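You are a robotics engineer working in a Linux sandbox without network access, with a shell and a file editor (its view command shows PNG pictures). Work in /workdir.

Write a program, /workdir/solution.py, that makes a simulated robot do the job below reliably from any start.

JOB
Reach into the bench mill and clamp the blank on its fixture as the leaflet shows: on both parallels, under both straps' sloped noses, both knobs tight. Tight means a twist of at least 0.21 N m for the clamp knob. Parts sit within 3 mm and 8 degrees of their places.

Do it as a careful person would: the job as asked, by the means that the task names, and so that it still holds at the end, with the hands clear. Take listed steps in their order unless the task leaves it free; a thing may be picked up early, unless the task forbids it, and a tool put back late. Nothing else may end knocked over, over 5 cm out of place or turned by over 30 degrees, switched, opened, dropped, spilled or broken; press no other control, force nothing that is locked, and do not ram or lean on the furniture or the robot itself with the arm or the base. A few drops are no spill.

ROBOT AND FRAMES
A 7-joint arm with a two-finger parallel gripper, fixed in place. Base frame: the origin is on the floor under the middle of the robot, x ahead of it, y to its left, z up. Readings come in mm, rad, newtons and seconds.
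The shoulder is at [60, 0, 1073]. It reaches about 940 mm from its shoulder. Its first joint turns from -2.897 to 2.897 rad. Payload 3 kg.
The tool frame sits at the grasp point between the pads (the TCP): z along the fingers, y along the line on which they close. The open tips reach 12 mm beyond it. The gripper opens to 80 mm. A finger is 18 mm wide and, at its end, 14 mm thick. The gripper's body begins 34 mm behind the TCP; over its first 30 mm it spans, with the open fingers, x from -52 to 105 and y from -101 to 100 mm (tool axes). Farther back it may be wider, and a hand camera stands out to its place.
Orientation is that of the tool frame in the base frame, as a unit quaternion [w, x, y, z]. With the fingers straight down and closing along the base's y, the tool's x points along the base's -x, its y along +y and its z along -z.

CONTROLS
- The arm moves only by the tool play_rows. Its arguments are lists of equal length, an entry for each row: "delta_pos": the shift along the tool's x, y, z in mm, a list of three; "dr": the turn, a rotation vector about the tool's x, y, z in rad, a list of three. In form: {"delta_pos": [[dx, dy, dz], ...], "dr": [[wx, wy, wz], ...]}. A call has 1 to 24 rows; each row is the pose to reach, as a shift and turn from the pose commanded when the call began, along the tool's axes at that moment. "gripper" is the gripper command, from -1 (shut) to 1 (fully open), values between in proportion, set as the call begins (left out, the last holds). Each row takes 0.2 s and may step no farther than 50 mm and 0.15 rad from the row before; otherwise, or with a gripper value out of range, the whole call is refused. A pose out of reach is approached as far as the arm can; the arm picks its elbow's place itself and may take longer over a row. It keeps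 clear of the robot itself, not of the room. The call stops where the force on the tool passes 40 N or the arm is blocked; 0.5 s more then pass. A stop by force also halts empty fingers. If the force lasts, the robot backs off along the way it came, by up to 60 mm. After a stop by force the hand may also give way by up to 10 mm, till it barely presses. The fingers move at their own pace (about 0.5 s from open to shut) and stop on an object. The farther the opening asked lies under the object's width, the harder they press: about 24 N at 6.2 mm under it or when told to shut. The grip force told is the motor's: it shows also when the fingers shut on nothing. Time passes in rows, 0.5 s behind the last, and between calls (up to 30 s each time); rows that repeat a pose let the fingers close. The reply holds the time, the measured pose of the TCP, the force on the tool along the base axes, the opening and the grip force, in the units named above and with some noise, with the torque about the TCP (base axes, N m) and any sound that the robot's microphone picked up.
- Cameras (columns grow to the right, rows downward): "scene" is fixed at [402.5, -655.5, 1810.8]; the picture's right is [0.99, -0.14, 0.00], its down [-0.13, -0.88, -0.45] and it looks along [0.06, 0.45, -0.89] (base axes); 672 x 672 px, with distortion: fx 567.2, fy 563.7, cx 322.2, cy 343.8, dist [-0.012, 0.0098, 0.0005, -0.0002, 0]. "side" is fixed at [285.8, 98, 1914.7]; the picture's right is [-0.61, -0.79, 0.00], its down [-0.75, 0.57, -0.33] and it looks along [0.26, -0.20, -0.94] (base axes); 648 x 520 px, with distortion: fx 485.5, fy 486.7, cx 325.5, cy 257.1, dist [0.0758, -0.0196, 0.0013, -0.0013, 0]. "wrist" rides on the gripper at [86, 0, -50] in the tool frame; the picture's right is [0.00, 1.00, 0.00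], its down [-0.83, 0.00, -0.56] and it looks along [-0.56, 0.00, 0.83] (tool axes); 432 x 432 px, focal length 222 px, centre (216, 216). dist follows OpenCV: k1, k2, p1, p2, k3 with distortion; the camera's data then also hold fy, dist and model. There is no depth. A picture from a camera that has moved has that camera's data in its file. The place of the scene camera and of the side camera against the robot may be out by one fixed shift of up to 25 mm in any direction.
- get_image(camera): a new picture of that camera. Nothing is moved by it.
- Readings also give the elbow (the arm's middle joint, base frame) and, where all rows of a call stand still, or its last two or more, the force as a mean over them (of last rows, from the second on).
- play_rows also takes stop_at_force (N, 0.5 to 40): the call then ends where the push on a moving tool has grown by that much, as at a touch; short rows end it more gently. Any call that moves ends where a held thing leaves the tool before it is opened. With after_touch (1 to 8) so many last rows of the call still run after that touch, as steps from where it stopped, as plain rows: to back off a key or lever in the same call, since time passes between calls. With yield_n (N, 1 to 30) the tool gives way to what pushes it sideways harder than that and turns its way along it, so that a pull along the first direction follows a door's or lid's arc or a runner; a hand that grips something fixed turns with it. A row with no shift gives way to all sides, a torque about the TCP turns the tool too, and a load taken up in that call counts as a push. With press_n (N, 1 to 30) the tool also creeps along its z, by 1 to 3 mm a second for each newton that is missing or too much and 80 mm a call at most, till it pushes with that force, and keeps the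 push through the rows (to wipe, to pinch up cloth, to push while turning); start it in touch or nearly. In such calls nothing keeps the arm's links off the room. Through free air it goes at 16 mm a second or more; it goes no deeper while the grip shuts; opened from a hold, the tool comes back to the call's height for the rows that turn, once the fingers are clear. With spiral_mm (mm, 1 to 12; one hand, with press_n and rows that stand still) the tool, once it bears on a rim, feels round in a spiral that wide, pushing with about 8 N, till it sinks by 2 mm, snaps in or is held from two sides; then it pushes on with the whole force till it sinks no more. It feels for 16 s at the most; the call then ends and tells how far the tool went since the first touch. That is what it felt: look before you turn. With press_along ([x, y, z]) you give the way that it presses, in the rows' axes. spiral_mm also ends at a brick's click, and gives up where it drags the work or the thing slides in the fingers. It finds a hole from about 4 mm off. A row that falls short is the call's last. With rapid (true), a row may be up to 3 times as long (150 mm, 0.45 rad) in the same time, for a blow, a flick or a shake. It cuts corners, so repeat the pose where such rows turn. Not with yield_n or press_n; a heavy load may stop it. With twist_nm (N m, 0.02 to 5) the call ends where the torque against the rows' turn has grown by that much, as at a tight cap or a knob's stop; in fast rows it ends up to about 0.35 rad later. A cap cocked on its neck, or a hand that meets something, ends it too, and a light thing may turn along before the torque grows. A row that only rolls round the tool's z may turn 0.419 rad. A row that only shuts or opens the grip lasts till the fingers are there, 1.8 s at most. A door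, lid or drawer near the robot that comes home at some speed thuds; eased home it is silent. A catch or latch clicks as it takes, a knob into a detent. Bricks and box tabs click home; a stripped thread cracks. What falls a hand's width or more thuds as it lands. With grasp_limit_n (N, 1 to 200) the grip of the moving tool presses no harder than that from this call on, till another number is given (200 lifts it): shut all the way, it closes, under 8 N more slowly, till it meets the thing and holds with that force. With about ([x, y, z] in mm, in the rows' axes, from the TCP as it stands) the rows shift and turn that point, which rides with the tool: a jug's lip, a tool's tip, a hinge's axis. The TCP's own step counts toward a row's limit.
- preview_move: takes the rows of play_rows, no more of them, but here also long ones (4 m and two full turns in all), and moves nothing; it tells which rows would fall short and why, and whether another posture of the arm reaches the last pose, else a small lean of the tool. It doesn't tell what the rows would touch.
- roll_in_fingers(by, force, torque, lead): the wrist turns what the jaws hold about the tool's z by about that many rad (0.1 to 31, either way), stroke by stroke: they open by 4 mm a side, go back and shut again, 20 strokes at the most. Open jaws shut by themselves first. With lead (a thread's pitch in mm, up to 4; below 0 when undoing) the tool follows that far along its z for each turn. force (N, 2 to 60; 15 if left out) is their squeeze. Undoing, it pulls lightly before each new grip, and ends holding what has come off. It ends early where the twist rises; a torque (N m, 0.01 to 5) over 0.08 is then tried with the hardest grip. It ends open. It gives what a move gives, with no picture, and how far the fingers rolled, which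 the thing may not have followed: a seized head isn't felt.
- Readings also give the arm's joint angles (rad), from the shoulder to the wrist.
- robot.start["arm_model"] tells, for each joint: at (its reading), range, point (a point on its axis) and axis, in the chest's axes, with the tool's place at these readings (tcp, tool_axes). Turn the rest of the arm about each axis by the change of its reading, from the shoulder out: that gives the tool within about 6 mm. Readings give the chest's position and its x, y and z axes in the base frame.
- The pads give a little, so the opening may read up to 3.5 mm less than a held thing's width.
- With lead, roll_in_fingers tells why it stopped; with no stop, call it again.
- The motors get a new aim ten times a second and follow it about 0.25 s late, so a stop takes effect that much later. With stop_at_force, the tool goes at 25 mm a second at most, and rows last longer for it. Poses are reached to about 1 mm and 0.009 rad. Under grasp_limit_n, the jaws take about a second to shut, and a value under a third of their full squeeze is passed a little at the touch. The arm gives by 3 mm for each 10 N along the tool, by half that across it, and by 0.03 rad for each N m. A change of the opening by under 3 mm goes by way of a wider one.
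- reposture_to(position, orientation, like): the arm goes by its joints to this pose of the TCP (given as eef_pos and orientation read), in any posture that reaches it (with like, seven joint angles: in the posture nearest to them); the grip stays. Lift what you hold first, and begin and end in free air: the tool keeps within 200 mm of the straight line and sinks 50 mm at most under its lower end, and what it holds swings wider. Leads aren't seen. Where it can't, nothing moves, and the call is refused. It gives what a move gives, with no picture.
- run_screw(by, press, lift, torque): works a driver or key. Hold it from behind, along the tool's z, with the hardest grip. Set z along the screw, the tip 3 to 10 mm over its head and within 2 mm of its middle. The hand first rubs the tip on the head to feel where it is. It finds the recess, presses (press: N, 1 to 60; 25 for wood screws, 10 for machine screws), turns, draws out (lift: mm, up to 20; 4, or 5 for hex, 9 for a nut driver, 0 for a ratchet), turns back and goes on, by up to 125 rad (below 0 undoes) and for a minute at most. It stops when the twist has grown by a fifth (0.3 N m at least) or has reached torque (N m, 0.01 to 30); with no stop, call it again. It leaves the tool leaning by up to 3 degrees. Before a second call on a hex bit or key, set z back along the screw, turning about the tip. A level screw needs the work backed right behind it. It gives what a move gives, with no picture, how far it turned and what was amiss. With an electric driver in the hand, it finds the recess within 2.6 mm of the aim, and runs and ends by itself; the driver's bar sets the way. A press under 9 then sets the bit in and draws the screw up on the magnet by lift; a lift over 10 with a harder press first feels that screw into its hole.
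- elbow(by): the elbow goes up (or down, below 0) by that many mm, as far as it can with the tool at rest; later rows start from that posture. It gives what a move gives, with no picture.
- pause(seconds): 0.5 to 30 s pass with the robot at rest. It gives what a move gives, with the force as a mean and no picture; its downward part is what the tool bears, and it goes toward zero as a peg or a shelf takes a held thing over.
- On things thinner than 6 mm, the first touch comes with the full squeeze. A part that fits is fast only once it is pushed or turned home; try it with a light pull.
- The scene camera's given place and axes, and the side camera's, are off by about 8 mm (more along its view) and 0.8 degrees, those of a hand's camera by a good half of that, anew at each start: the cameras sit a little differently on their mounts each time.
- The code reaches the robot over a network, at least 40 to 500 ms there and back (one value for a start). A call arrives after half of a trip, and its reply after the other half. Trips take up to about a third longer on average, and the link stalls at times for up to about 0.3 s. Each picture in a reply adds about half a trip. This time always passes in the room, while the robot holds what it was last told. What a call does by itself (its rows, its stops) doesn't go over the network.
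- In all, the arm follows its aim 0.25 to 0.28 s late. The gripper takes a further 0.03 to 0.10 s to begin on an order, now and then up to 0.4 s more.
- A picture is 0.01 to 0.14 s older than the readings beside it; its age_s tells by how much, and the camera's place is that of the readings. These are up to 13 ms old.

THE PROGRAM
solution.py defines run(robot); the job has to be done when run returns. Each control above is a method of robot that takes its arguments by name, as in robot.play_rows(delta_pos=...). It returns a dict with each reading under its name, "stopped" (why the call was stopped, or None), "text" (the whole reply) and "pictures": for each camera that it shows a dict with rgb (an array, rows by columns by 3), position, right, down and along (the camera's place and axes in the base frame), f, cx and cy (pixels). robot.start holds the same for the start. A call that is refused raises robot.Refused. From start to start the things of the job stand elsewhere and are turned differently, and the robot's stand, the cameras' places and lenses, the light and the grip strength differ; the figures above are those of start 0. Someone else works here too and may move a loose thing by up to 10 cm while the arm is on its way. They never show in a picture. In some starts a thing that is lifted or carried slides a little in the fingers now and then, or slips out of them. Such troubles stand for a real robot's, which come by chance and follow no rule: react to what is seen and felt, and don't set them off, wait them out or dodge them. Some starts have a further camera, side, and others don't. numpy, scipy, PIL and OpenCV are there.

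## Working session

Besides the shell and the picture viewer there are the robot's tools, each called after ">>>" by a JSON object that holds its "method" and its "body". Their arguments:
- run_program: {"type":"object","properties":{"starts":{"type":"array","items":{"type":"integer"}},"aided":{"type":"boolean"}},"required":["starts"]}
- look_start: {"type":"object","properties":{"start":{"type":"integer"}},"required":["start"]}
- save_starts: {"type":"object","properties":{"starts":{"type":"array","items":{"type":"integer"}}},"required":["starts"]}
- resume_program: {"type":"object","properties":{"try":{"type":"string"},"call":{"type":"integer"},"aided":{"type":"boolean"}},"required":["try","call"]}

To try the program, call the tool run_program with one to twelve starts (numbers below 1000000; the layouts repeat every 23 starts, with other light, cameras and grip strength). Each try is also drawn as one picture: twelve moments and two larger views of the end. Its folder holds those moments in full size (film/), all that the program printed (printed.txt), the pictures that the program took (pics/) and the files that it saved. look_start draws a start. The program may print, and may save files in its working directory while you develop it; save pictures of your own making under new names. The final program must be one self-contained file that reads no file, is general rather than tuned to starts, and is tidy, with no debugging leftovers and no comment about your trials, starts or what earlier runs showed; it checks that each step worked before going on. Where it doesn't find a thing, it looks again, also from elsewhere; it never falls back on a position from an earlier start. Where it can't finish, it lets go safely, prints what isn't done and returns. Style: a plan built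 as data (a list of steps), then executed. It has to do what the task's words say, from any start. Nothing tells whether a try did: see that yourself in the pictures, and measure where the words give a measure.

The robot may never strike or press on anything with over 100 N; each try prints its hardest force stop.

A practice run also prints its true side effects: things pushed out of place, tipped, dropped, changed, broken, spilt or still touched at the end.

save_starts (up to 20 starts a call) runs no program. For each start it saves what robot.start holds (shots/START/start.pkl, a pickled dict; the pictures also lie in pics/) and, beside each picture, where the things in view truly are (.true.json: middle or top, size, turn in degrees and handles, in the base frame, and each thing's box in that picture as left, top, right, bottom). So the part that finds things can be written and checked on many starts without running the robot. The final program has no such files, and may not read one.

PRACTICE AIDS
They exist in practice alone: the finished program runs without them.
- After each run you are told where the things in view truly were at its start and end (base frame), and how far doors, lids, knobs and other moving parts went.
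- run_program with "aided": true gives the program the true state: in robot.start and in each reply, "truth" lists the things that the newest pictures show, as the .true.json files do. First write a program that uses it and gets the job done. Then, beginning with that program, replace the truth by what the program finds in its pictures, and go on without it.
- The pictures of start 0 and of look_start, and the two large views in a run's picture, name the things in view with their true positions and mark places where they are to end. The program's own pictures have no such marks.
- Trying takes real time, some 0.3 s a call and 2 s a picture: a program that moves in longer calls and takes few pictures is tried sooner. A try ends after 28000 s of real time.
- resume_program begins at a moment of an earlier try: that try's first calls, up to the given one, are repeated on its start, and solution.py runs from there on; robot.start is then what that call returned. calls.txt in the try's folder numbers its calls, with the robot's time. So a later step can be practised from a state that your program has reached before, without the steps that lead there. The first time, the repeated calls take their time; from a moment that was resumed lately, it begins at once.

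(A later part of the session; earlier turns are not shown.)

>>> {"method": "run_program", "body": {"starts": [47,48,49,50,51,52,53,55,56,58,59,60], "aided": true}}

```text
start 47: the program ran to its end; ended at 777 s after 341 calls; force stops 0; side effects: none; picture: runs/018_start47/film.png
truly, at the start (base frame, mm): short blank middle [365.0, 699.0, 751.0], turned -86.0 degrees; short parallel middle [359.0, 518.0, 752.0], turned 93.0 degrees; clamp strap middle [473.0, 83.0, 747.0], turned -152.0 degrees; short parallel middle [485.0, 667.0, 752.0], turned 61.0 degrees; clamp strap middle [555.0, 147.0, 747.0], turned -149.0 degrees; clamp knob middle [631.0, -20.0, 752.0], turned -152.0 degrees; clamp knob middle [640.0, 91.0, 752.0], turned 105.0 degrees
truly, at the end (base frame, mm): short blank middle [365.0, 699.0, 751.0], turned -86.0 degrees; short parallel middle [399.0, 53.0, 757.0], turned 120.0 degrees; clamp strap middle [379.0, 69.0, 747.0], turned -151.0 degrees; short parallel middle [537.0, 401.0, 845.0], turned 90.0 degrees; clamp strap middle [555.0, 147.0, 747.0], turned -149.0 degrees; clamp knob middle [631.0, -20.0, 752.0], turned -152.0 degrees; clamp knob middle [640.0, 91.0, 752.0], turned 105.0 degrees
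stopped: a parallel could not be seated; not done: both parallels in their pockets; the blank on the parallels; both straps on their studs, noses on t

start 48: the program ran to its end; ended at 752 s after 249 calls; force stops 0; side effects: none; picture: runs/018_start48/film.png
truly, at the start (base frame, mm): short blank middle [405.0, 693.0, 751.0], turned -43.0 degrees; short parallel middle [420.0, 598.0, 752.0], turned 151.0 degrees; clamp strap middle [357.0, 23.0, 747.0], turned -42.0 degrees; short parallel middle [296.0, 669.0, 752.0], turned 141.0 degrees; clamp strap middle [483.0, 91.0, 747.0], turned 178.0 degrees; clamp knob middle [323.0, 88.0, 752.0], turned 6.0 degrees; clamp knob middle [429.0, -128.0, 752.0], turned -27.0 degrees
truly, at the end (base frame, mm): short blank middle [471.0, 351.0, 868.0], turned -90.0 degrees; short parallel middle [453.0, 351.0, 845.0], turned 90.0 degrees; clamp strap middle [470.0, 412.0, 886.0], turned 89.0 degrees; short parallel middle [487.0, 350.0, 845.0], turned 89.0 degrees; clamp strap middle [470.0, 288.0, 886.0], turned -90.0 degrees; clamp knob middle [470.0, 288.0, 905.0], turned -178.0 degrees; clamp knob middle [470.0, 412.0, 905.0], turned 137.0 degrees
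done: the hand clear

start 49: the program ran to its end; ended at 601 s after 275 calls; force stops 0; side effects: none; picture: runs/018_start49/film.png
truly, at the start (base frame, mm): short blank middle [512.0, 699.0, 751.0], turned 18.0 degrees; short parallel middle [575.0, 497.0, 752.0], turned -116.0 degrees; clamp strap middle [669.0, -26.0, 747.0], turned 77.0 degrees; short parallel middle [437.0, 599.0, 752.0], turned -60.0 degrees; clamp strap middle [518.0, -45.0, 747.0], turned -2.0 degrees; clamp knob middle [409.0, -64.0, 752.0], turned 47.0 degrees; clamp knob middle [411.0, 15.0, 752.0], turned -75.0 degrees
truly, at the end (base frame, mm): short blank middle [570.0, 250.0, 868.0], turned 90.0 degrees; short parallel middle [553.0, 251.0, 845.0], turned 90.0 degrees; clamp strap middle [570.0, 311.0, 886.0], turned 89.0 degrees; short parallel middle [587.0, 250.0, 845.0], turned -91.0 degrees; clamp strap middle [571.0, 188.0, 886.0], turned -90.0 degrees; clamp knob middle [570.0, 312.0, 911.0], turned 132.0 degrees; clamp knob middle [411.0, 15.0, 752.0], turned -75.0 degrees
stopped: no knob can be reached; not done: both knobs tight

start 50: the program ran to its end; ended at 855 s after 343 calls; force stops 0; side effects: none; picture: runs/018_start50/film.png
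truly, at the start (base frame, mm): short blank middle [594.0, -192.0, 751.0], turned 130.0 degrees; short parallel middle [766.0, -357.0, 752.0], turned 133.0 degrees; clamp strap middle [65.0, -691.0, 747.0], turned 39.0 degrees; short parallel middle [478.0, -238.0, 752.0], turned -145.0 degrees; clamp strap middle [244.0, -771.0, 747.0], turned 146.0 degrees; clamp knob middle [176.0, -581.0, 752.0], turned 24.0 degrees; clamp knob middle [144.0, -778.0, 752.0], turned 34.0 degrees
truly, at the end (base frame, mm): short blank middle [474.0, -474.0, 868.0], turned 45.0 degrees; short parallel middle [486.0, -486.0, 845.0], turned -135.0 degrees; clamp strap middle [516.0, -430.0, 886.0], turned 43.0 degrees; short parallel middle [462.0, -462.0, 845.0], turned -134.0 degrees; clamp strap middle [431.0, -517.0, 886.0], turned -135.0 degrees; clamp knob middle [518.0, -430.0, 905.0], turned -160.0 degrees; clamp knob middle [641.0, -814.0, 802.0], turned -73.0 degrees
stopped: a knob is not to be found; not done: both knobs tight

start 51: the program ran to its end; ended at 867 s after 255 calls; force stops 0; side effects: none; picture: runs/018_start51/film.png
truly, at the start (base frame, mm): short blank middle [165.0, 392.0, 751.0], turned -43.0 degrees; short parallel middle [51.0, 518.0, 752.0], turned 114.0 degrees; clamp strap middle [522.0, 155.0, 747.0], turned -63.0 degrees; short parallel middle [145.0, 580.0, 752.0], turned -166.0 degrees; clamp strap middle [654.0, 177.0, 747.0], turned 46.0 degrees; clamp knob middle [657.0, 83.0, 752.0], turned 155.0 degrees; clamp knob middle [689.0, 299.0, 752.0], turned 46.0 degrees
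truly, at the end (base frame, mm): short blank middle [368.0, 438.0, 868.0], turned -45.0 degrees; short parallel middle [380.0, 450.0, 845.0], turned 135.0 degrees; clamp strap middle [324.0, 482.0, 886.0], turned 135.0 degrees; short parallel middle [356.0, 426.0, 845.0], turned -45.0 degrees; clamp strap middle [412.0, 394.0, 886.0], turned -45.0 degrees; clamp knob middle [324.0, 482.0, 905.0], turned -38.0 degrees; clamp knob middle [412.0, 395.0, 905.0], turned -134.0 degrees
done: the hand clear

start 52: the program ran to its end; ended at 796 s after 287 calls; force stops 0; side effects: none; picture: runs/018_start52/film.png
truly, at the start (base frame, mm): short blank middle [835.0, -420.0, 751.0], turned 110.0 degrees; short parallel middle [714.0, -521.0, 752.0], turned 81.0 degrees; clamp strap middle [71.0, -385.0, 747.0], turned 168.0 degrees; short parallel middle [684.0, -344.0, 752.0], turned -171.0 degrees; clamp strap middle [162.0, -649.0, 747.0], turned 145.0 degrees; clamp knob middle [-22.0, -663.0, 752.0], turned 22.0 degrees; clamp knob middle [128.0, -523.0, 752.0], turned -28.0 degrees
truly, at the end (base frame, mm): short blank middle [400.0, -520.0, 868.0], turned -180.0 degrees; short parallel middle [400.0, -503.0, 845.0], turned 0.0 degrees; clamp strap middle [339.0, -521.0, 886.0], turned -180.0 degrees; short parallel middle [400.0, -537.0, 845.0], turned -180.0 degrees; clamp strap middle [462.0, -520.0, 886.0], turned 0.0 degrees; clamp knob middle [462.0, -520.0, 905.0], turned -166.0 degrees; clamp knob middle [338.0, -520.0, 905.0], turned 140.0 degrees
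done: the hand clear

start 53: the program ran to its end; ended at 868 s after 269 calls; force stops 0; side effects: none; picture: runs/018_start53/film.png
truly, at the start (base frame, mm): short blank middle [556.0, 720.0, 751.0], turned -19.0 degrees; short parallel middle [482.0, 521.0, 752.0], turned 52.0 degrees; clamp strap middle [395.0, 148.0, 747.0], turned 82.0 degrees; short parallel middle [630.0, 501.0, 752.0], turned 7.0 degrees; clamp strap middle [547.0, -126.0, 747.0], turned -76.0 degrees; clamp knob middle [462.0, -72.0, 752.0], turned -12.0 degrees; clamp knob middle [628.0, -10.0, 752.0], turned -66.0 degrees
truly, at the end (base frame, mm): short blank middle [570.0, 250.0, 868.0], turned -90.0 degrees; short parallel middle [552.0, 250.0, 845.0], turned 90.0 degrees; clamp strap middle [570.0, 189.0, 886.0], turned -90.0 degrees; short parallel middle [587.0, 250.0, 845.0], turned 90.0 degrees; clamp strap middle [571.0, 311.0, 886.0], turned 90.0 degrees; clamp knob middle [570.0, 312.0, 905.0], turned 157.0 degrees; clamp knob middle [570.0, 188.0, 905.0], turned 104.0 degrees
done: the hand clear

start 55: the program ran to its end; ended at 869 s after 280 calls; force stops 0; side effects: none; picture: runs/018_start55/film.png
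truly, at the start (base frame, mm): short blank middle [193.0, 843.0, 751.0], turned 58.0 degrees; short parallel middle [390.0, 751.0, 752.0], turned 37.0 degrees; clamp strap middle [740.0, 273.0, 747.0], turned 64.0 degrees; short parallel middle [259.0, 751.0, 752.0], turned -145.0 degrees; clamp strap middle [366.0, 419.0, 747.0], turned 137.0 degrees; clamp knob middle [644.0, 189.0, 752.0], turned 11.0 degrees; clamp knob middle [719.0, 201.0, 752.0], turned -40.0 degrees
truly, at the end (base frame, mm): short blank middle [508.0, 509.0, 868.0], turned 135.0 degrees; short parallel middle [497.0, 496.0, 845.0], turned -45.0 degrees; clamp strap middle [466.0, 553.0, 886.0], turned 135.0 degrees; short parallel middle [521.0, 522.0, 845.0], turned 134.0 degrees; clamp strap middle [553.0, 465.0, 886.0], turned -45.0 degrees; clamp knob middle [553.0, 465.0, 905.0], turned 179.0 degrees; clamp knob middle [465.0, 553.0, 905.0], turned 130.0 degrees
done: the hand clear

start 56: the program ran to its end; ended at 800 s after 231 calls; force stops 0; side effects: none; picture: runs/018_start56/film.png
truly, at the start (base frame, mm): short blank middle [-10.0, 787.0, 751.0], turned -12.0 degrees; short parallel middle [-90.0, 675.0, 752.0], turned 14.0 degrees; clamp strap middle [530.0, 274.0, 747.0], turned 120.0 degrees; short parallel middle [89.0, 677.0, 752.0], turned 99.0 degrees; clamp strap middle [682.0, 285.0, 747.0], turned 56.0 degrees; clamp knob middle [471.0, 101.0, 752.0], turned 146.0 degrees; clamp knob middle [451.0, 247.0, 752.0], turned 116.0 degrees
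truly, at the end (base frame, mm): short blank middle [298.0, 509.0, 868.0], turned -45.0 degrees; short parallel middle [309.0, 522.0, 845.0], turned -45.0 degrees; clamp strap middle [341.0, 465.0, 886.0], turned -45.0 degrees; short parallel middle [286.0, 497.0, 845.0], turned 135.0 degrees; clamp strap middle [254.0, 552.0, 886.0], turned 135.0 degrees; clamp knob middle [341.0, 465.0, 905.0], turned -57.0 degrees; clamp knob middle [253.0, 553.0, 905.0], turned -77.0 degrees
done: the hand clear

start 58: the program ran to its end; ended at 464 s after 244 calls; force stops 0; side effects: none; picture: runs/018_start58/film.png
truly, at the start (base frame, mm): short blank middle [499.0, 732.0, 751.0], turned -12.0 degrees; short parallel middle [560.0, 571.0, 752.0], turned -26.0 degrees; clamp strap middle [496.0, 39.0, 747.0], turned -16.0 degrees; short parallel middle [622.0, 564.0, 752.0], turned -93.0 degrees; clamp strap middle [439.0, 130.0, 747.0], turned 40.0 degrees; clamp knob middle [573.0, 35.0, 752.0], turned 29.0 degrees; clamp knob middle [716.0, -27.0, 752.0], turned -70.0 degrees
truly, at the end (base frame, mm): short blank middle [620.0, 301.0, 868.0], turned -90.0 degrees; short parallel middle [637.0, 301.0, 845.0], turned -90.0 degrees; clamp strap middle [620.0, 238.0, 886.0], turned -90.0 degrees; short parallel middle [603.0, 301.0, 845.0], turned -90.0 degrees; clamp strap middle [620.0, 362.0, 886.0], turned 90.0 degrees; clamp knob middle [574.0, 35.0, 752.0], turned 29.0 degrees; clamp knob middle [716.0, -27.0, 752.0], turned -70.0 degrees
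stopped: no free way for the arm; not done: both knobs tight

start 59: the program ran to its end; ended at 820 s after 299 calls; force stops 0; side effects: none; picture: runs/018_start59/film.png
truly, at the start (base frame, mm): short blank middle [135.0, 709.0, 751.0], turned 133.0 degrees; short parallel middle [169.0, 806.0, 752.0], turned -153.0 degrees; clamp strap middle [852.0, 215.0, 747.0], turned -125.0 degrees; short parallel middle [268.0, 702.0, 752.0], turned -24.0 degrees; clamp strap middle [681.0, 177.0, 747.0], turned -75.0 degrees; clamp knob middle [695.0, 446.0, 753.0], turned -37.0 degrees; clamp knob middle [652.0, 266.0, 752.0], turned 32.0 degrees
truly, at the end (base frame, mm): short blank middle [474.0, 545.0, 868.0], turned 135.0 degrees; short parallel middle [461.0, 533.0, 845.0], turned 135.0 degrees; clamp strap middle [518.0, 501.0, 886.0], turned -45.0 degrees; clamp strap middle [430.0, 589.0, 886.0], turned 135.0 degrees; clamp knob middle [518.0, 501.0, 905.0], turned -7.0 degrees; clamp knob middle [430.0, 588.0, 905.0], turned -156.0 degrees
done: the hand clear

start 60: the program ran to its end; ended at 1004 s after 330 calls; force stops 1, the hardest at 40 N; side effects: none; picture: runs/018_start60/film.png
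truly, at the start (base frame, mm): short blank middle [553.0, 396.0, 751.0], turned 4.0 degrees; short parallel middle [416.0, 351.0, 752.0], turned -103.0 degrees; clamp strap middle [470.0, -211.0, 747.0], turned 46.0 degrees; short parallel middle [703.0, 350.0, 752.0], turned -93.0 degrees; clamp strap middle [542.0, -155.0, 747.0], turned -68.0 degrees; clamp knob middle [738.0, -154.0, 752.0], turned 29.0 degrees; clamp knob middle [668.0, -250.0, 752.0], turned -7.0 degrees
truly, at the end (base frame, mm): short blank middle [621.0, 100.0, 868.0], turned 90.0 degrees; short parallel middle [637.0, 100.0, 845.0], turned -90.0 degrees; clamp strap middle [620.0, 161.0, 886.0], turned 90.0 degrees; short parallel middle [603.0, 100.0, 845.0], turned -90.0 degrees; clamp strap middle [620.0, 39.0, 886.0], turned -89.0 degrees; clamp knob middle [620.0, 38.0, 905.0], turned -155.0 degrees; clamp knob middle [620.0, 162.0, 905.0], turned 172.0 degrees
done: the hand clear
```

```bash
cd /workdir; ls; ls runs | tail -15; wc -l src/*.py; cat tools/o.sh
```

```text
pics
runs
shots
solution.py
src
start0
tools
view
017_start54
017_start57
017_start62
018_start47
018_start48
018_start49
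018_start50
018_start51
018_start52
018_start53
018_start55
018_start56
018_start58
018_start59
018_start60
  148 src/a_head.py
  129 src/b_camera.py
  168 src/c_mill.py
  264 src/d_parts.py
  204 src/e_arm.py
   96 src/e_fallen.py
  334 src/f_plan.py
  140 src/g_cell.py
  170 src/h_sight.py
  227 src/i_job.py
 1880 total
#!/bin/bash
# o.sh run [from] [to]
f=/workdir/runs/$1/out.txt
sed -E "s/'stops so far[^']*',? ?//" $f | grep -v -E '^done|(play_rows|reposture_to) +\[\]|touch \[\]' | sed -n "${2:-1},${3:-999}p" | cut -c1-${4:-150}
```

```bash
cd /workdir; cat src/i_job.py
```

```text
# ------------------------------------------------------------------------------------ handling the parts

ENGAGEMENT = {PARALLEL: (40, 7), BLANK: (25, 10), STRAP: (32, 20), KNOB: (18, 6)}
SEATED = 2.5
MOVES_PER_SEAT = 12
DRAG_FORCE = 8.0
THREAD_PITCH, TIGHT = 1.25, 0.3


def describe(frame):
    return f"{frame[:3, 3].round(1)} {np.degrees(turn_of(frame)).round(1)}"


class Job(Sight):
    """Takes the parts from the bench to their seats."""

    def __init__(self, robot):
        super().__init__(robot)
        self.held, self.tried = np.eye(4), []

    def go(self, tool, pace=25.0):
        if not self.arm.line(self.mill @ tool, pace):
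            raise Trouble(f"the arm was stopped ({self.arm.reply['stopped']})")

    def next_move(self, kind):
        """The best move that the arm can get to and that has not come to nothing twice."""
        for move in self.moves(self.lying(kind), self.free_seats(kind), self.loose + self.seated):
            repeats = sum(np.all(np.less(apart(move.tool, tool), (4, 0.1))) for tool in self.tried)
            if repeats < 2 and self.route(self.mill @ move.away(move.tool), opening=move.grasp.openings):
                self.tried.append(move.tool)
                return move
        raise Trouble(f"no {kind.name} can be reached" if self.lying(kind) else f"a {kind.name} is not to be found")

    def approach(self, move):
        """Hover over the part and look at it. Tells whether the move still fits."""
        self.arm.grip(move.grasp.openings)
        self.travel(self.mill @ move.away(move.tool))
        part = self.find_again(move.part)
        if part is None:
            print("   not there")
            return False
        print("   refined", describe(inverse(move.part.frame) @ part.frame), round(part.share, 2))
        if move.way == "drag":
            move.goal = shifted(part.frame, move.goal[:3, 3] - move.part.centre)
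        move.part = part
        return np.isfinite(self.tightness(move.tool[None], move.grasp.openings, self.others(part), move.away, move.slack + 1)[0])

    def hold(self, kind, held):
        """Note the held part's pose in the tool's frame."""
        self.held, self.load = held, apply(held, kind.points)

    def take(self, move):
        """Close the fingers on the part. Tells whether they hold it."""
        arm, part, grasp = self.arm, move.part, move.grasp
        self.go(move.away(move.tool, 35))
        if arm.feel(self.mill @ move.tool, 4):
            self.go(raised(self.hand, 1))
        if apart(self.hand, move.tool)[0] < 4.5:
            held = inverse(self.hand) @ part.frame
            held[1, 3] = inverse(grasp.holds)[1, 3]
            arm.grip(0)
            print("   gripped", arm.opening, arm.reply["grasp_force"])
            if abs(arm.opening - grasp.widths + 1) < 3.5:
                self.loose.remove(part)
                self.hold(part.kind, held)
                arm.held_width, self.t0 = arm.opening, arm.reply["t"]
                return True
            arm.grip(grasp.openings)
        self.go(move.away(move.tool))
        self.look_again(part)
        return False

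    def bring(self, kind, goal, height):
        """Carry the held part to a height above its goal, and see there how it sits in the fingers."""
        self.travel(self.mill @ raised(goal @ inverse(self.held), height))
        held, share = fit_held(self.arm.look(), kind, self.held)
        print("   brought", self.arm.opening, describe(inverse(self.held) @ held), round(share, 2))
        self.hold(kind, held)

    def height_over(self, goal):
        return (self.hand @ self.held - goal)[2, 3]

    def lower(self, goal, approach, engagement, beyond):
        """Lower the held part toward its goal, up to a touch."""
        arm, tool = self.arm, goal @ inverse(self.held)
        self.go(raised(tool, approach), 15)
        if not arm.feel(self.mill @ raised(tool, engagement + 3), 5):
            arm.feel(self.mill @ raised(tool, -beyond), 1.5)
        print("   lowered", describe(inverse(goal) @ self.hand @ self.held), arm.reply["wrist_force"])

    def let_go(self, opening):
        self.load = np.empty((0, 3))
        self.arm.grip(min(opening, 80))

    def put_down(self, move, goal):
        part = Part(move.part.kind, goal)
        self.bring(part.kind, goal, 45)
        self.lower(goal, 18, 0, 16)
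        self.let_go(move.grasp.openings)
        self.loose.append(part)
        self.go(way_out(part)(self.hand))
        self.look_again(part)

    def carry(self, move):
        if self.take(move):
            self.go(move.away(self.hand), 12)
            self.put_down(move, move.goal)

    def drag(self, move):
        arm, part, tool = self.arm, move.part, move.tool
        self.go(move.away(tool, 20))
        self.go(raised(tool, 6))
        if arm.feel(self.mill @ raised(tool, -5), 1.5, 2):
            print("   touched", describe(inverse(tool) @ self.hand))
            shift = self.mill[:3, :3] @ (move.goal[:3, 3] - part.centre)
            count = int(np.linalg.norm(shift) / 6) + 2
            start = self.hand
            for rows in np.array_split(np.arange(count), count // 20 + 1):
                path = [shifted(arm.aim, shift * step / count) for step in np.r_[0, 0, rows - rows[0] + 1, len(rows)]]
                if arm.press(path, DRAG_FORCE)["stopped"]:
                    break
                print("   dragged", (self.hand - start)[:3, 3].round(1), arm.reply["wrist_force"])
            part.frame, part.range = shifted(part.frame, (self.hand - start)[:3, 3] * (1, 1, 0)), np.inf
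        self.go(raised(self.hand, 8))
        self.go(move.away(self.hand, HOVER - 8))
        self.look_again(part)

    def insert(self, kind, seat):
        """Lower the held part into its seat, feeling for the way in."""
        approach, engagement = ENGAGEMENT[kind]
        for _ in range(3):
            self.bring(kind, seat, approach + 8)
            self.lower(seat, approach, engagement, 4)
            if kind is not KNOB and self.height_over(seat) > SEATED:
                self.arm.press([self.arm.aim] * 3, 10, spiral_mm=3)
                print("   spiral", describe(inverse(seat) @ self.hand @ self.held), self.arm.reply["wrist_force"])
            if self.height_over(seat) < (engagement + 5 if kind is KNOB else SEATED):
                return
            self.go(raised(self.hand, approach + 8 - self.height_over(seat)), 12)
        raise Trouble(f"the {kind.name} does not go in")

    def tighten(self):
        """Run the knob in the fingers down its stud. Tells whether it came tight."""
        arm = self.arm
        arm.held_width, self.load = 0.0, np.empty((0, 3))
        for _ in range(5):
            reply = arm.note(arm.robot.roll_in_fingers(by=31, force=20, torque=TIGHT, lead=THREAD_PITCH))
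            arm.aim = arm.tool
            print("   rolled", describe(self.hand), arm.opening, reply["wrist_force"], reply["ft_torque"])
            if reply["stopped"]:
                return "rose to the torque" in reply["stopped"]
        return False

    def seat(self, move):
        part = Part(move.part.kind, move.goal)
        if not self.take(move):
            return
        if not on_stud(move.part, move.goal):
            self.go(move.away(self.hand), 12)
            self.insert(part.kind, move.goal)
        fast = part.kind is not KNOB or self.tighten()
        self.let_go(max(move.grasp.widths + 2 * LETTING_GO, self.arm.opening))
        self.go(raised(self.hand))
        self.inspect(part, [self.arm.look()], may_be_seated=fast)

    def attempt(self, move):
        """Make a move; where it is stopped with the part in the fingers, put that back."""
        try:
            if self.approach(move):
                getattr(self, move.way)(move)
        except Trouble as trouble:
            print(f"a move with a {move.part.kind.name} was given up: {trouble}")
            if len(self.load):
                self.put_down(move, move.part.frame)

    def install(self, kind):
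        """Put the parts of a kind in their seats."""
        for _ in range(MOVES_PER_SEAT * len(SEATS[kind])):
            if self.missing(kind):
                self.search(kind)
            if not self.free_seats(kind):
                return
            move = self.next_move(kind)
            print(move.way, kind.name, move.part.centre.round(), move.goal[:3, 3].round(), round(move.cost), "w", move.grasp.widths, "t", self.arm.reply["t"])
            try:
                self.attempt(move)
            except Lost:
                print("   LOST", kind.name, "after", round(self.arm.reply["t"] - self.t0, 1), "at", self.hand[:3, 3].round())
                print(f"a {kind.name} slipped out of the fingers")
                self.let_go(move.grasp.openings)
                self.arm.line(self.mill @ raised(self.hand, np.clip(20 - self.hand[2, 3], 0, 20)))
                self.observe(self.arm.look())
        if self.free_seats(kind):
            raise Trouble(f"a {kind.name} could not be seated")

    def withdraw(self):
        """Set down what the fingers may still hold, and take the hand away from the fixture."""
        arm = self.arm
        if len(self.load):
            arm.held_width = 0.0
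            arm.feel(shifted(arm.aim, (BENCH - self.hand[2, 3]) * Z), 5)
            self.let_go(arm.opening + 2 * LETTING_GO)
            arm.line(raised(arm.aim, 50))
        if self.first_views:
            self.travel(self.first_views[0].tool)


PLAN = [("the fixture found", Job.find_fixture),
        ("the parts looked for", Job.survey),
        ("both parallels in their pockets", Job.install, PARALLEL),
        ("the blank on the parallels", Job.install, BLANK),
        ("both straps on their studs, noses on the blank", Job.install, STRAP),
        ("both knobs tight", Job.install, KNOB),
        ("the hand clear", Job.withdraw)]


def run(robot):
    job = Job(robot)
    for index, (name, action, *arguments) in enumerate(PLAN):
        try:
            action(job, *arguments)
        except (Trouble, robot.Refused) as trouble:
            with contextlib.suppress(Trouble, robot.Refused):
                job.withdraw()
            print(f"stopped: {trouble}; not done: {'; '.join(step[0] for step in PLAN[index:-1])}")
            return
        print(f"done: {name}")
```

```bash
cd /workdir; cat src/a_head.py src/b_camera.py src/c_mill.py
```

```text
"""Clamp a blank on the fixture of a bench mill: two parallels, the blank, two straps, two knobs.

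Lengths are in mm, angles in rad, poses are 4 x 4 matrices. The mill's frame has its origin in the
middle of the fixture plate's top, x into the mill, y to the left and z up.
"""
import contextlib
import heapq
import itertools
from dataclasses import dataclass, replace
from typing import Callable

import cv2
import numpy as np
from scipy.ndimage import gaussian_filter, map_coordinates
from scipy.spatial import ConvexHull
from scipy.spatial.transform import Rotation

X, Y, Z = np.eye(3)
QUARTER = np.pi / 2

BENCH_HEIGHT = 740.0
BENCH = -100.0
STUD_Y, STUD_TOP = 62.0, 60.0
POCKET_X = 17.0


class Trouble(Exception):
    """A step did not work out."""


class Lost(Exception):
    """The held part has left the fingers."""


# ---------------------------------------------------------------------------------------------- poses

def pose(position=(0, 0, 0), turn=(0, 0, 0)):
    """The pose at a position, turned by a rotation vector; also for many at once."""
    position, turn = np.broadcast_arrays(np.asarray(position, float), np.asarray(turn, float))
    result = np.tile(np.eye(4), position.shape[:-1] + (1, 1))
    result[..., :3, :3] = Rotation.from_rotvec(turn.copy()).as_matrix()
    result[..., :3, 3] = position
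    return result


def about(axis, angle):
    return pose(turn=np.multiply.outer(angle, axis))


def inverse(frame):
    return np.linalg.inv(frame)


def apply(frame, points):
    return np.asarray(points) @ frame[:3, :3].T + frame[:3, 3]


def apply_each(frames, points):
    return points @ frames[:, :3, :3].transpose(0, 2, 1) + frames[:, None, :3, 3]


def turn_of(frame):
    return Rotation.from_matrix(frame[:3, :3]).as_rotvec()


def shifted(frame, shift):
    return pose(shift) @ frame


def apart(first, second):
    """The distance and the angle between two poses."""
    step = inverse(first) @ second
    return np.linalg.norm(step[:3, 3]), np.linalg.norm(turn_of(step))


def shares_of(step, shares):
    """Poses that lie these shares of the way along a step."""
    return pose(np.outer(shares, step[:3, 3]), np.outer(shares, turn_of(step)))


def hand_pose(position, heading, pitch=0.0, roll=0.0):
    """Fingers down with the camera facing along heading; a pitch above 0 swings the tips that way."""
    return pose(position) @ about(Z, heading) @ about(Y, np.pi - pitch) @ about(X, roll)


def lattice(*axes):
    return np.stack(np.meshgrid(*axes, indexing="ij"), -1).reshape(-1, len(axes)).astype(float)


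def unit(vectors):
    return vectors / np.maximum(np.linalg.norm(vectors, axis=-1, keepdims=True), 1e-9)


def direction(angle):
    return np.stack([np.cos(angle), np.sin(angle), np.zeros_like(angle)], -1)


def box_points(xs, ys, zs, spacing):
    """Points on the surface of a box."""
    points = lattice(*(np.linspace(*span, int(np.ceil(abs(span[1] - span[0]) / spacing)) + 1) for span in (xs, ys, zs)))
    return points[((points == points.min(0)) | (points == points.max(0))).any(1)]


def extruded(outline, ys):
    return np.array([(x, y, z) for x, z in outline for y in ys], float)


def turned(outline, count=24):
    """The corners of a round body with this outline of radii and heights."""
    angles = np.arange(count) * 2 * np.pi / count
    return np.array([radius * direction(angle) + height * Z for radius, height in outline for angle in angles])


def solid(points, bevels=()):
    """A convex solid as its planes. Planes with the normals in `bevels` make distances from its edges truer."""
    planes = np.unique(ConvexHull(points).equations.round(6), axis=0)
    return np.vstack([planes, *([*normal, -(points @ normal).max()] for normal in bevels)])


def box(xs, ys, zs):
    return solid(lattice(xs, ys, zs))


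def both_sides(points, bevels=()):
    return [solid(points, bevels) * (1, side, 1, 1) for side in (1, -1)]


def distance(points, solids):
    """A lower bound of each point's distance from the nearest solid; below 0 inside."""
    flat = np.reshape(points, (-1, 3))
    found = [np.min([(planes[:, :3] @ some.T + planes[:, 3:]).max(0) for planes in solids], 0)
             for some in np.array_split(flat, len(flat) // 8000 + 1)]
    return np.concatenate(found).reshape(np.shape(points)[:-1])


def behind(eyes, points, planes):
    """For each eye and point, whether the solid is in the way."""
    near = planes[:, :3] @ points.T + planes[:, 3:]
    far = (eyes @ planes[:, :3].T + planes[:, 3])[:, :, None]
    crossing = near / (near - far + 1e-9)
    enters = np.where(near > 0, np.where(far > 0, 2, crossing), 0).max(1)
    return enters < np.where((near <= 0) & (far > 0), crossing, 1).min(1)


def hidden(eye, points, solids):
    return np.any([behind(eye[None], points, planes)[0] for planes in solids], 0)


# ------------------------------------------------------------------------------------------- pictures

CAMERA_IN_TOOL = pose((86.2, 0, -50.2), -0.5974 * Y) @ pose(turn=QUARTER * Z)
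MOUNT_SPREAD = np.array([5, 5, 5, 0.01, 0.01, 0.01])
FINGER_ROW = 275
FINGER_OUTLINE = np.vstack([lattice((-10, 10), (0.3, 15), (-10, 13)), lattice((-12, 12), (6, 30), [-40])])


def white_balance(data):
    """The gains that make the open fingers, in the hand camera's lower corners, grey."""
    corners = np.asarray(data["rgb"], np.float32)[-45:, np.r_[-50:50], :3]
    colour = np.median(corners, axis=(0, 1)) + 1
    return colour.mean() / colour


class Picture:
    """A picture with its camera. The hand camera's pose is the tool's, corrected by `mount`."""

    def __init__(self, data, tool_position=None, mount=None, opening=0.0, gains=1.0):
        self.rgb = np.asarray(data["rgb"], np.float32)[..., :3] * gains
        self.grey = cv2.GaussianBlur(self.rgb.mean(2), (0, 0), 0.6)
        colour = cv2.GaussianBlur(self.rgb, (0, 0), 0.8) + 4
        red, green, blue = np.moveaxis(colour / colour.mean(2, keepdims=True), 2, 0)
        self.greenness = green - (red + blue) / 2
        self.likeness = {"red": np.clip((red - 1.7 * green + 0.7 * blue - 0.15) / 0.25, 0, 1),
                         "blue": np.clip((blue - green - 0.1) / 0.17, 0, 1)}
        self.likeness["steel"] = np.clip((0.16 - self.greenness) / 0.11, 0, 1) * (1 - sum(self.likeness.values())).clip(0)
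        self.focal = np.array([data["f"], data.get("fy", data["f"])], float)
        self.centre = np.array([data["cx"], data["cy"]], float)
        self.size = np.array(self.grey.shape[::-1])
        self.mount, self.opening, self.tensors = mount, opening, {}
        axes = Rotation.from_matrix(np.array([data["right"], data["down"], data["along"]], float).T)
        self.given = pose(data["position"], axes.as_rotvec())
        if mount is not None:
            self.tool = self.given @ inverse(CAMERA_IN_TOOL)
            self.tool[:3, 3] = tool_position
            self.given = self.tool @ CAMERA_IN_TOOL

    def camera(self, mount=None):
        mount = self.mount if mount is None else mount
        return self.given if mount is None else self.given @ pose(mount[:3], mount[3:])

    def eye(self):
        return self.camera()[:3, 3]

    def project(self, points, mount=None):
        camera = self.camera(mount)
        seen = (points - camera[:3, 3]) @ camera[:3, :3]
        return self.focal * seen[..., :2] / np.maximum(seen[..., 2:], 1.0) + self.centre

    def on_level(self, pixels, height):
        """Where the rays through these pixels meet a level plane."""
        camera = self.camera()
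        flat = (np.asarray(pixels, float) - self.centre) / self.focal
        rays = np.concatenate([flat, np.ones_like(flat[..., :1])], -1) @ camera[:3, :3].T
        return camera[:3, 3] + rays * (height - camera[2, 3]) / np.minimum(rays[..., 2:], -1e-3)

    def holds(self, pixels, border=3):
        return ((pixels > border) & (pixels < self.size - 1 - border)).all(-1)

    def edge_tensor(self, blur):
        """For each pixel the products xx, xy and yy of the colours' relative slopes."""
        if blur not in self.tensors:
            y, x = np.gradient(np.log(cv2.GaussianBlur(self.rgb, (0, 0), blur) + 25), axis=(0, 1))
            self.tensors[blur] = blur * np.stack([(x * x).mean(2), (x * y).mean(2), (y * y).mean(2)], 2)
        return self.tensors[blur]

    def behind_fingers(self, points):
        if self.mount is None:
            return np.zeros(len(points), bool)
        local = inverse(self.tool)
        return hidden(apply(local, self.eye()), apply(local, points), both_sides(FINGER_OUTLINE + self.opening / 2 * Y))


def sample(image, pixels):
    return map_coordinates(image, [pixels[..., 1], pixels[..., 0]], order=1, mode="nearest")


def line_edge(start, end, bright, count):
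    """Edge samples, one row each: the point, the edge's direction and the way to its brighter side."""
    start, end = np.asarray(start, float), np.asarray(end, float)
    share = (np.arange(count)[:, None] + 1) / (count + 1)
    return np.hstack([start + share * (end - start), np.tile([*unit(end - start), *bright], (count, 1))])


def circle_edge(centre, radius, bright_outside, count):
    angle = np.arange(count) * 2 * np.pi / count
    out = np.c_[np.cos(angle), np.sin(angle), 0 * angle]
    return np.hstack([centre + radius * out, np.cross(Z, out), out if bright_outside else -out])


def edge_pixels(picture, frame, edges):
    """The samples in the picture: their pixels, and the directions across and along them."""
    at, ahead, aside = (picture.project(apply(frame, edges[:, :3] + 0.1 * step))
                        for step in (0, edges[:, 3:6], edges[:, 6:9]))
    along = unit(ahead - at)
    across = np.c_[-along[:, 1], along[:, 0]]
    return at, across * np.where(((aside - at) * across).sum(1, keepdims=True) < 0, -1, 1), along


def profiles(image, at, across, along, reach):
    """The image's slope across each sample, in half pixels from -reach to reach."""
    offsets = np.arange(-reach - 0.5, reach + 0.6, 0.5)
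    line = at[:, None] + offsets[:, None] * across[:, None]
    value = np.mean([sample(image, line + side * along[:, None]) for side in (-0.7, 0, 0.7)], 0)
    return value[:, 2:] - value[:, :-2]


def steepest(slopes, floor):
    """The offset of each profile's peak in pixels, and whether it is a clear one."""
    rows, middle = np.arange(len(slopes)), slopes.shape[1] // 2
    peak = np.clip(slopes.argmax(1), 1, slopes.shape[1] - 2)
    before, top, after = (slopes[rows, peak + step] for step in (-1, 0, 1))
    fine = np.clip((before - after) / (2 * np.minimum(before - 2 * top + after, -1e-6)), -1, 1)
    return (peak - middle + fine) / 2, (top >= before) & (top >= after) & (top > floor)


def robust_fit(misses, guess, prior, spread, scale, rounds=4):
    """Gauss-Newton with Cauchy weights. `misses` gives pixel errors; `spread` weighs the prior."""
    values = np.array(guess, float)
    for _ in range(rounds):
        miss = misses(values)
        slope = np.array([misses(values + step) - miss for step in np.diag(spread) * 1e-3]).T * 1e3
        weight = 1 / (1 + (miss / scale) ** 2)
        normal = slope.T @ (slope * weight[:, None]) + np.eye(len(values))
        values -= spread * np.linalg.solve(normal, slope.T @ (weight * miss) + (values - prior) / spread)
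    return values


# --------------------------------------------------------------------------------- finding the fixture

HOUSING = solid(extruded([(-150, -90), (-150, -20), (-134, -20), (190, 372), (400, 372), (400, -90)], (-210, 210)))
AROUND_MILL = np.vstack([lattice(range(-190, 200, 55), [-330, -245, 245, 330], [BENCH]),
                         lattice([-195, -165], range(-200, 201, 50), [BENCH])])
NOT_BENCH = np.vstack([lattice(range(-130, 390, 100), [-200, 200], [-90]),
                       lattice([-135], range(-200, 201, 50), [-90, -45]),
                       lattice([-250], range(-400, 401, 100), [BENCH]),
                       [[x, y, 1.2 * x + 128] for x in (-80, 0, 80, 160) for y in (-200, 200)]])
DARK_IN_MILL = np.vstack([lattice([-140], range(-200, 201, 50), [-40]),
                          lattice([-110, 110, 170], [-160, -45, 45, 160], [-55])])


def spread_out(places, points):
    """The points of the mill's frame in the base frame, for each place (x, y, z, yaw) of the mill."""
    cos, sin = np.cos(places[:, 3:]), np.sin(places[:, 3:])
    x, y, z = points.T
    return np.stack([cos * x - sin * y, sin * x + cos * y, z + 0 * cos], -1) + places[:, None, :3]


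def mill_scorer(picture):
    """A function that rates places of the mill: green bench around it, none on it, and dark within."""
    green, bright = picture.greenness > 0.11, picture.grey
    level = np.median(bright[green]) if green.any() else 120
    green &= bright > 0.35 * level
    green, dark = (cv2.GaussianBlur(mask.astype(np.float32), (0, 0), 4)
                   for mask in (green, (bright < 0.72 * level) & ~green))

    def look(places, points, image):
        pixels = picture.project(spread_out(places, points))
        inside = picture.holds(pixels, 0)
        pixels = np.where(inside[..., None], pixels + 0.5, 0).astype(int)
        return image[pixels[..., 1], pixels[..., 0]], inside

    def score(places):
        offset = picture.eye() - places[:, :3]
        cos, sin = np.cos(places[:, 3]), np.sin(places[:, 3])
        eyes = np.c_[cos * offset[:, 0] + sin * offset[:, 1], cos * offset[:, 1] - sin * offset[:, 0], offset[:, 2]]
        value, inside = look(places, AROUND_MILL, green)
        total = ((1.3 * value - 0.3) * (inside & ~behind(eyes, AROUND_MILL, HOUSING))).sum(1)
        value, inside = look(places, NOT_BENCH, green)
        total -= 2 * (value * inside).sum(1)
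        value, inside = look(places, DARK_IN_MILL, dark)
        return total + ((1.3 * value - 0.3) * inside).sum(1)

    return score


def rough_mill_place(pictures):
    """The mill's place (x, y, z, yaw) to a few cm, or None where no place stands out."""
    scorers = [mill_scorer(picture) for picture in pictures]

    def score(places):
        return np.concatenate([sum(scorer(some) for scorer in scorers)
                               for some in np.array_split(places, len(places) // 2000 + 1)])

    places = lattice(range(-600, 1000, 30), range(-990, 1000, 30), [BENCH_HEIGHT - BENCH],
                     np.radians(range(-70, 71, 5)))
    places = places[abs(np.hypot(places[:, 0], places[:, 1]) - 690) < 310]
    places[:, 3] += np.arctan2(places[:, 1], places[:, 0])
    scores = score(places)
    best = places[scores.argmax()]
    rival = scores[np.hypot(*(places - best)[:, :2].T) > 120].max()
    near = best + lattice(range(-40, 41, 5), range(-40, 41, 5), [0], np.radians(range(-6, 7)))
    scores = score(near)
    if scores.max() < max(20, 1.25 * rival):
        return None
    return np.average(near, axis=0, weights=np.exp(scores - scores.max()))


def fixture_edges(eye, fine):
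    """The edges of the table and plate, and if `fine` of the pockets, pins and studs, seen from eye."""
    edges = []
    for out, side in ((X, Y), (-X, Y), (Y, X), (-Y, X)):
        count = 40 if side is Y else 20
        middle, half = out * (80, 150, 0) - 16 * Z, side * (80, 150, 0)
        edges.append(line_edge(middle - half, middle + half, -out, count))
        middle, half = out * (55, 115, 0), side * (55, 115, 0)
        beyond = (eye - middle) @ out
        if not 0 < beyond < 0.2 * eye[2]:
            edges.append(line_edge(middle - half, middle + half, -out if beyond > 0 else out, count))
        for pocket in (POCKET_X * X, -POCKET_X * X) if fine else ():
            middle, half = pocket + out * (6.7, 38.8, 0), side * (6.7, 38.8, 0)
            if (middle - eye) @ out > 0.15 * eye[2]:
                edges.append(line_edge(middle - half, middle + half, out, 20 if side is Y else 5))
    if fine:
        pins = np.vstack([lattice([-28.7, 28.7], [-28, 28], [28]), lattice([0], [-44.7, 44.7], [28])])
        edges += [circle_edge(pin, 2.0, False, 10) for pin in pins]
        edges += [circle_edge(np.array([0, y, STUD_TOP]), 3.0, False, 16) for y in (-STUD_Y, STUD_Y)]
    return np.vstack(edges)


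def mill_pose(place):
    return pose(place[:3], place[3] * Z)


def search_fixture(picture, place, span, yaw_span):
    """The place near a given one at which the outlines of the table and plate meet the most contrast."""
    edges = fixture_edges(apply(inverse(mill_pose(place)), picture.eye()), False)[::2]
    across = edge_pixels(picture, mill_pose(place), edges)[1]
    grain = np.linalg.norm(picture.eye() - place[:3]) / picture.focal[0]
    soft = cv2.GaussianBlur(np.log(picture.grey + 20), (0, 0), 1.3)
    slope_y, slope_x = np.gradient(soft)
    steps = np.arange(-span, span + 1, 2 * grain)
    turns = np.arange(-yaw_span, yaw_span + 0.001, 0.015)
    best = []
    for rise, turn in itertools.product((-8, -4, 0, 4, 8), turns):
        places = place + lattice(steps, steps, [rise], [turn])
        pixels = picture.project(spread_out(places, edges[:, :3]))
        usable = picture.holds(pixels) & (pixels[..., 1] < FINGER_ROW)
        column, row = np.moveaxis(np.where(usable[..., None], pixels + 0.5, 0).astype(int), -1, 0)
        slope = slope_x[row, column] * across[:, 0] + slope_y[row, column] * across[:, 1]
        scores = (np.clip(slope, -0.02, 0.08) * usable).sum(1)
        best.append((scores.max(), places[scores.argmax()]))
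    return max(best, key=lambda entry: entry[0])[1]


def match_fixture(picture, place, reach, fine):
    """Model points, the pixels where the picture shows them, their normals, and the share found."""
    frame = mill_pose(place)
    edges = fixture_edges(apply(inverse(frame), picture.eye()), fine)
    at, across, along = edge_pixels(picture, frame, edges)
    offset, clear = steepest(profiles(picture.grey, at, across, along, reach), 2.0)
    usable = picture.holds(at) & (at[:, 1] < FINGER_ROW)
    keep = clear & usable
    share = (keep & (abs(offset) < 0.8)).sum() / max(usable.sum(), 60)
    return edges[keep, :3], (at + offset[:, None] * across)[keep], across[keep], share


def fit_fixture(pictures, places, mount):
    """Fit the mill's place and the hand camera's mount (changed in place) to all pictures at once.

    `places` are first guesses, one for each picture. Gives the place and each picture's share of
    edges that lie where the fit puts them.
    """
    place = places[-1]
    for stage, (reach, fine) in enumerate(((4, False), (3, False), (2, True), (1.5, True))):
        found = [match_fixture(picture, guess if stage == 0 else place, reach, fine)
                 for picture, guess in zip(pictures, places)]

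        def misses(values):
            frame = mill_pose(values[6:])
            return np.concatenate([((picture.project(apply(frame, points), values[:6]) - pixels) * across).sum(1)
                                   for picture, (points, pixels, across, _) in zip(pictures, found)])

        values = np.r_[mount, place]
        for scale in (6, 1.5) if stage == 0 else (0.4,):
            values = robust_fit(misses, values, np.r_[np.zeros(6), place], np.r_[MOUNT_SPREAD, 20, 20, 20, 0.1], scale)
        mount[:], place = values[:6], values[6:]
    return place, [match_fixture(picture, place, 2, True)[3] for picture in pictures]


LEAFLET_WIDTH, LEAFLET_SLOPE = 440.0, np.array([138, 0, 266])
LEAFLET_BODY = extruded([(-8, 0), (132, 272), (270, 0)], (-10, LEAFLET_WIDTH + 10))


def find_leaflet(picture, mill, otherwise):
    """The leaflet's stand as a solid in the mill's frame, if the picture shows it."""
    rim = [(0, y, 0) for y in range(10, 400, 25)] + [share * LEAFLET_SLOPE for share in (0.05, 0.1, 0.15, 0.2, 0.25)]
    inward = np.array([0.03 * LEAFLET_SLOPE] * 16 + [8 * Y] * 5)
    places = lattice(range(120, 300, 6), range(220, 400, 6), [BENCH], np.radians(range(0, 46, 2)))
    green = cv2.GaussianBlur((picture.greenness > 0.11).astype(np.float32), (0, 0), 1.5)
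    inside, outside = (sample(green, picture.project(apply(mill, spread_out(places, rim + side * inward))))
                       for side in (1, -1))
    scores = (outside - inside).mean(1)
    return solid(apply(mill_pose(places[scores.argmax()]), LEAFLET_BODY)) if scores.max() > 0.5 else otherwise
```

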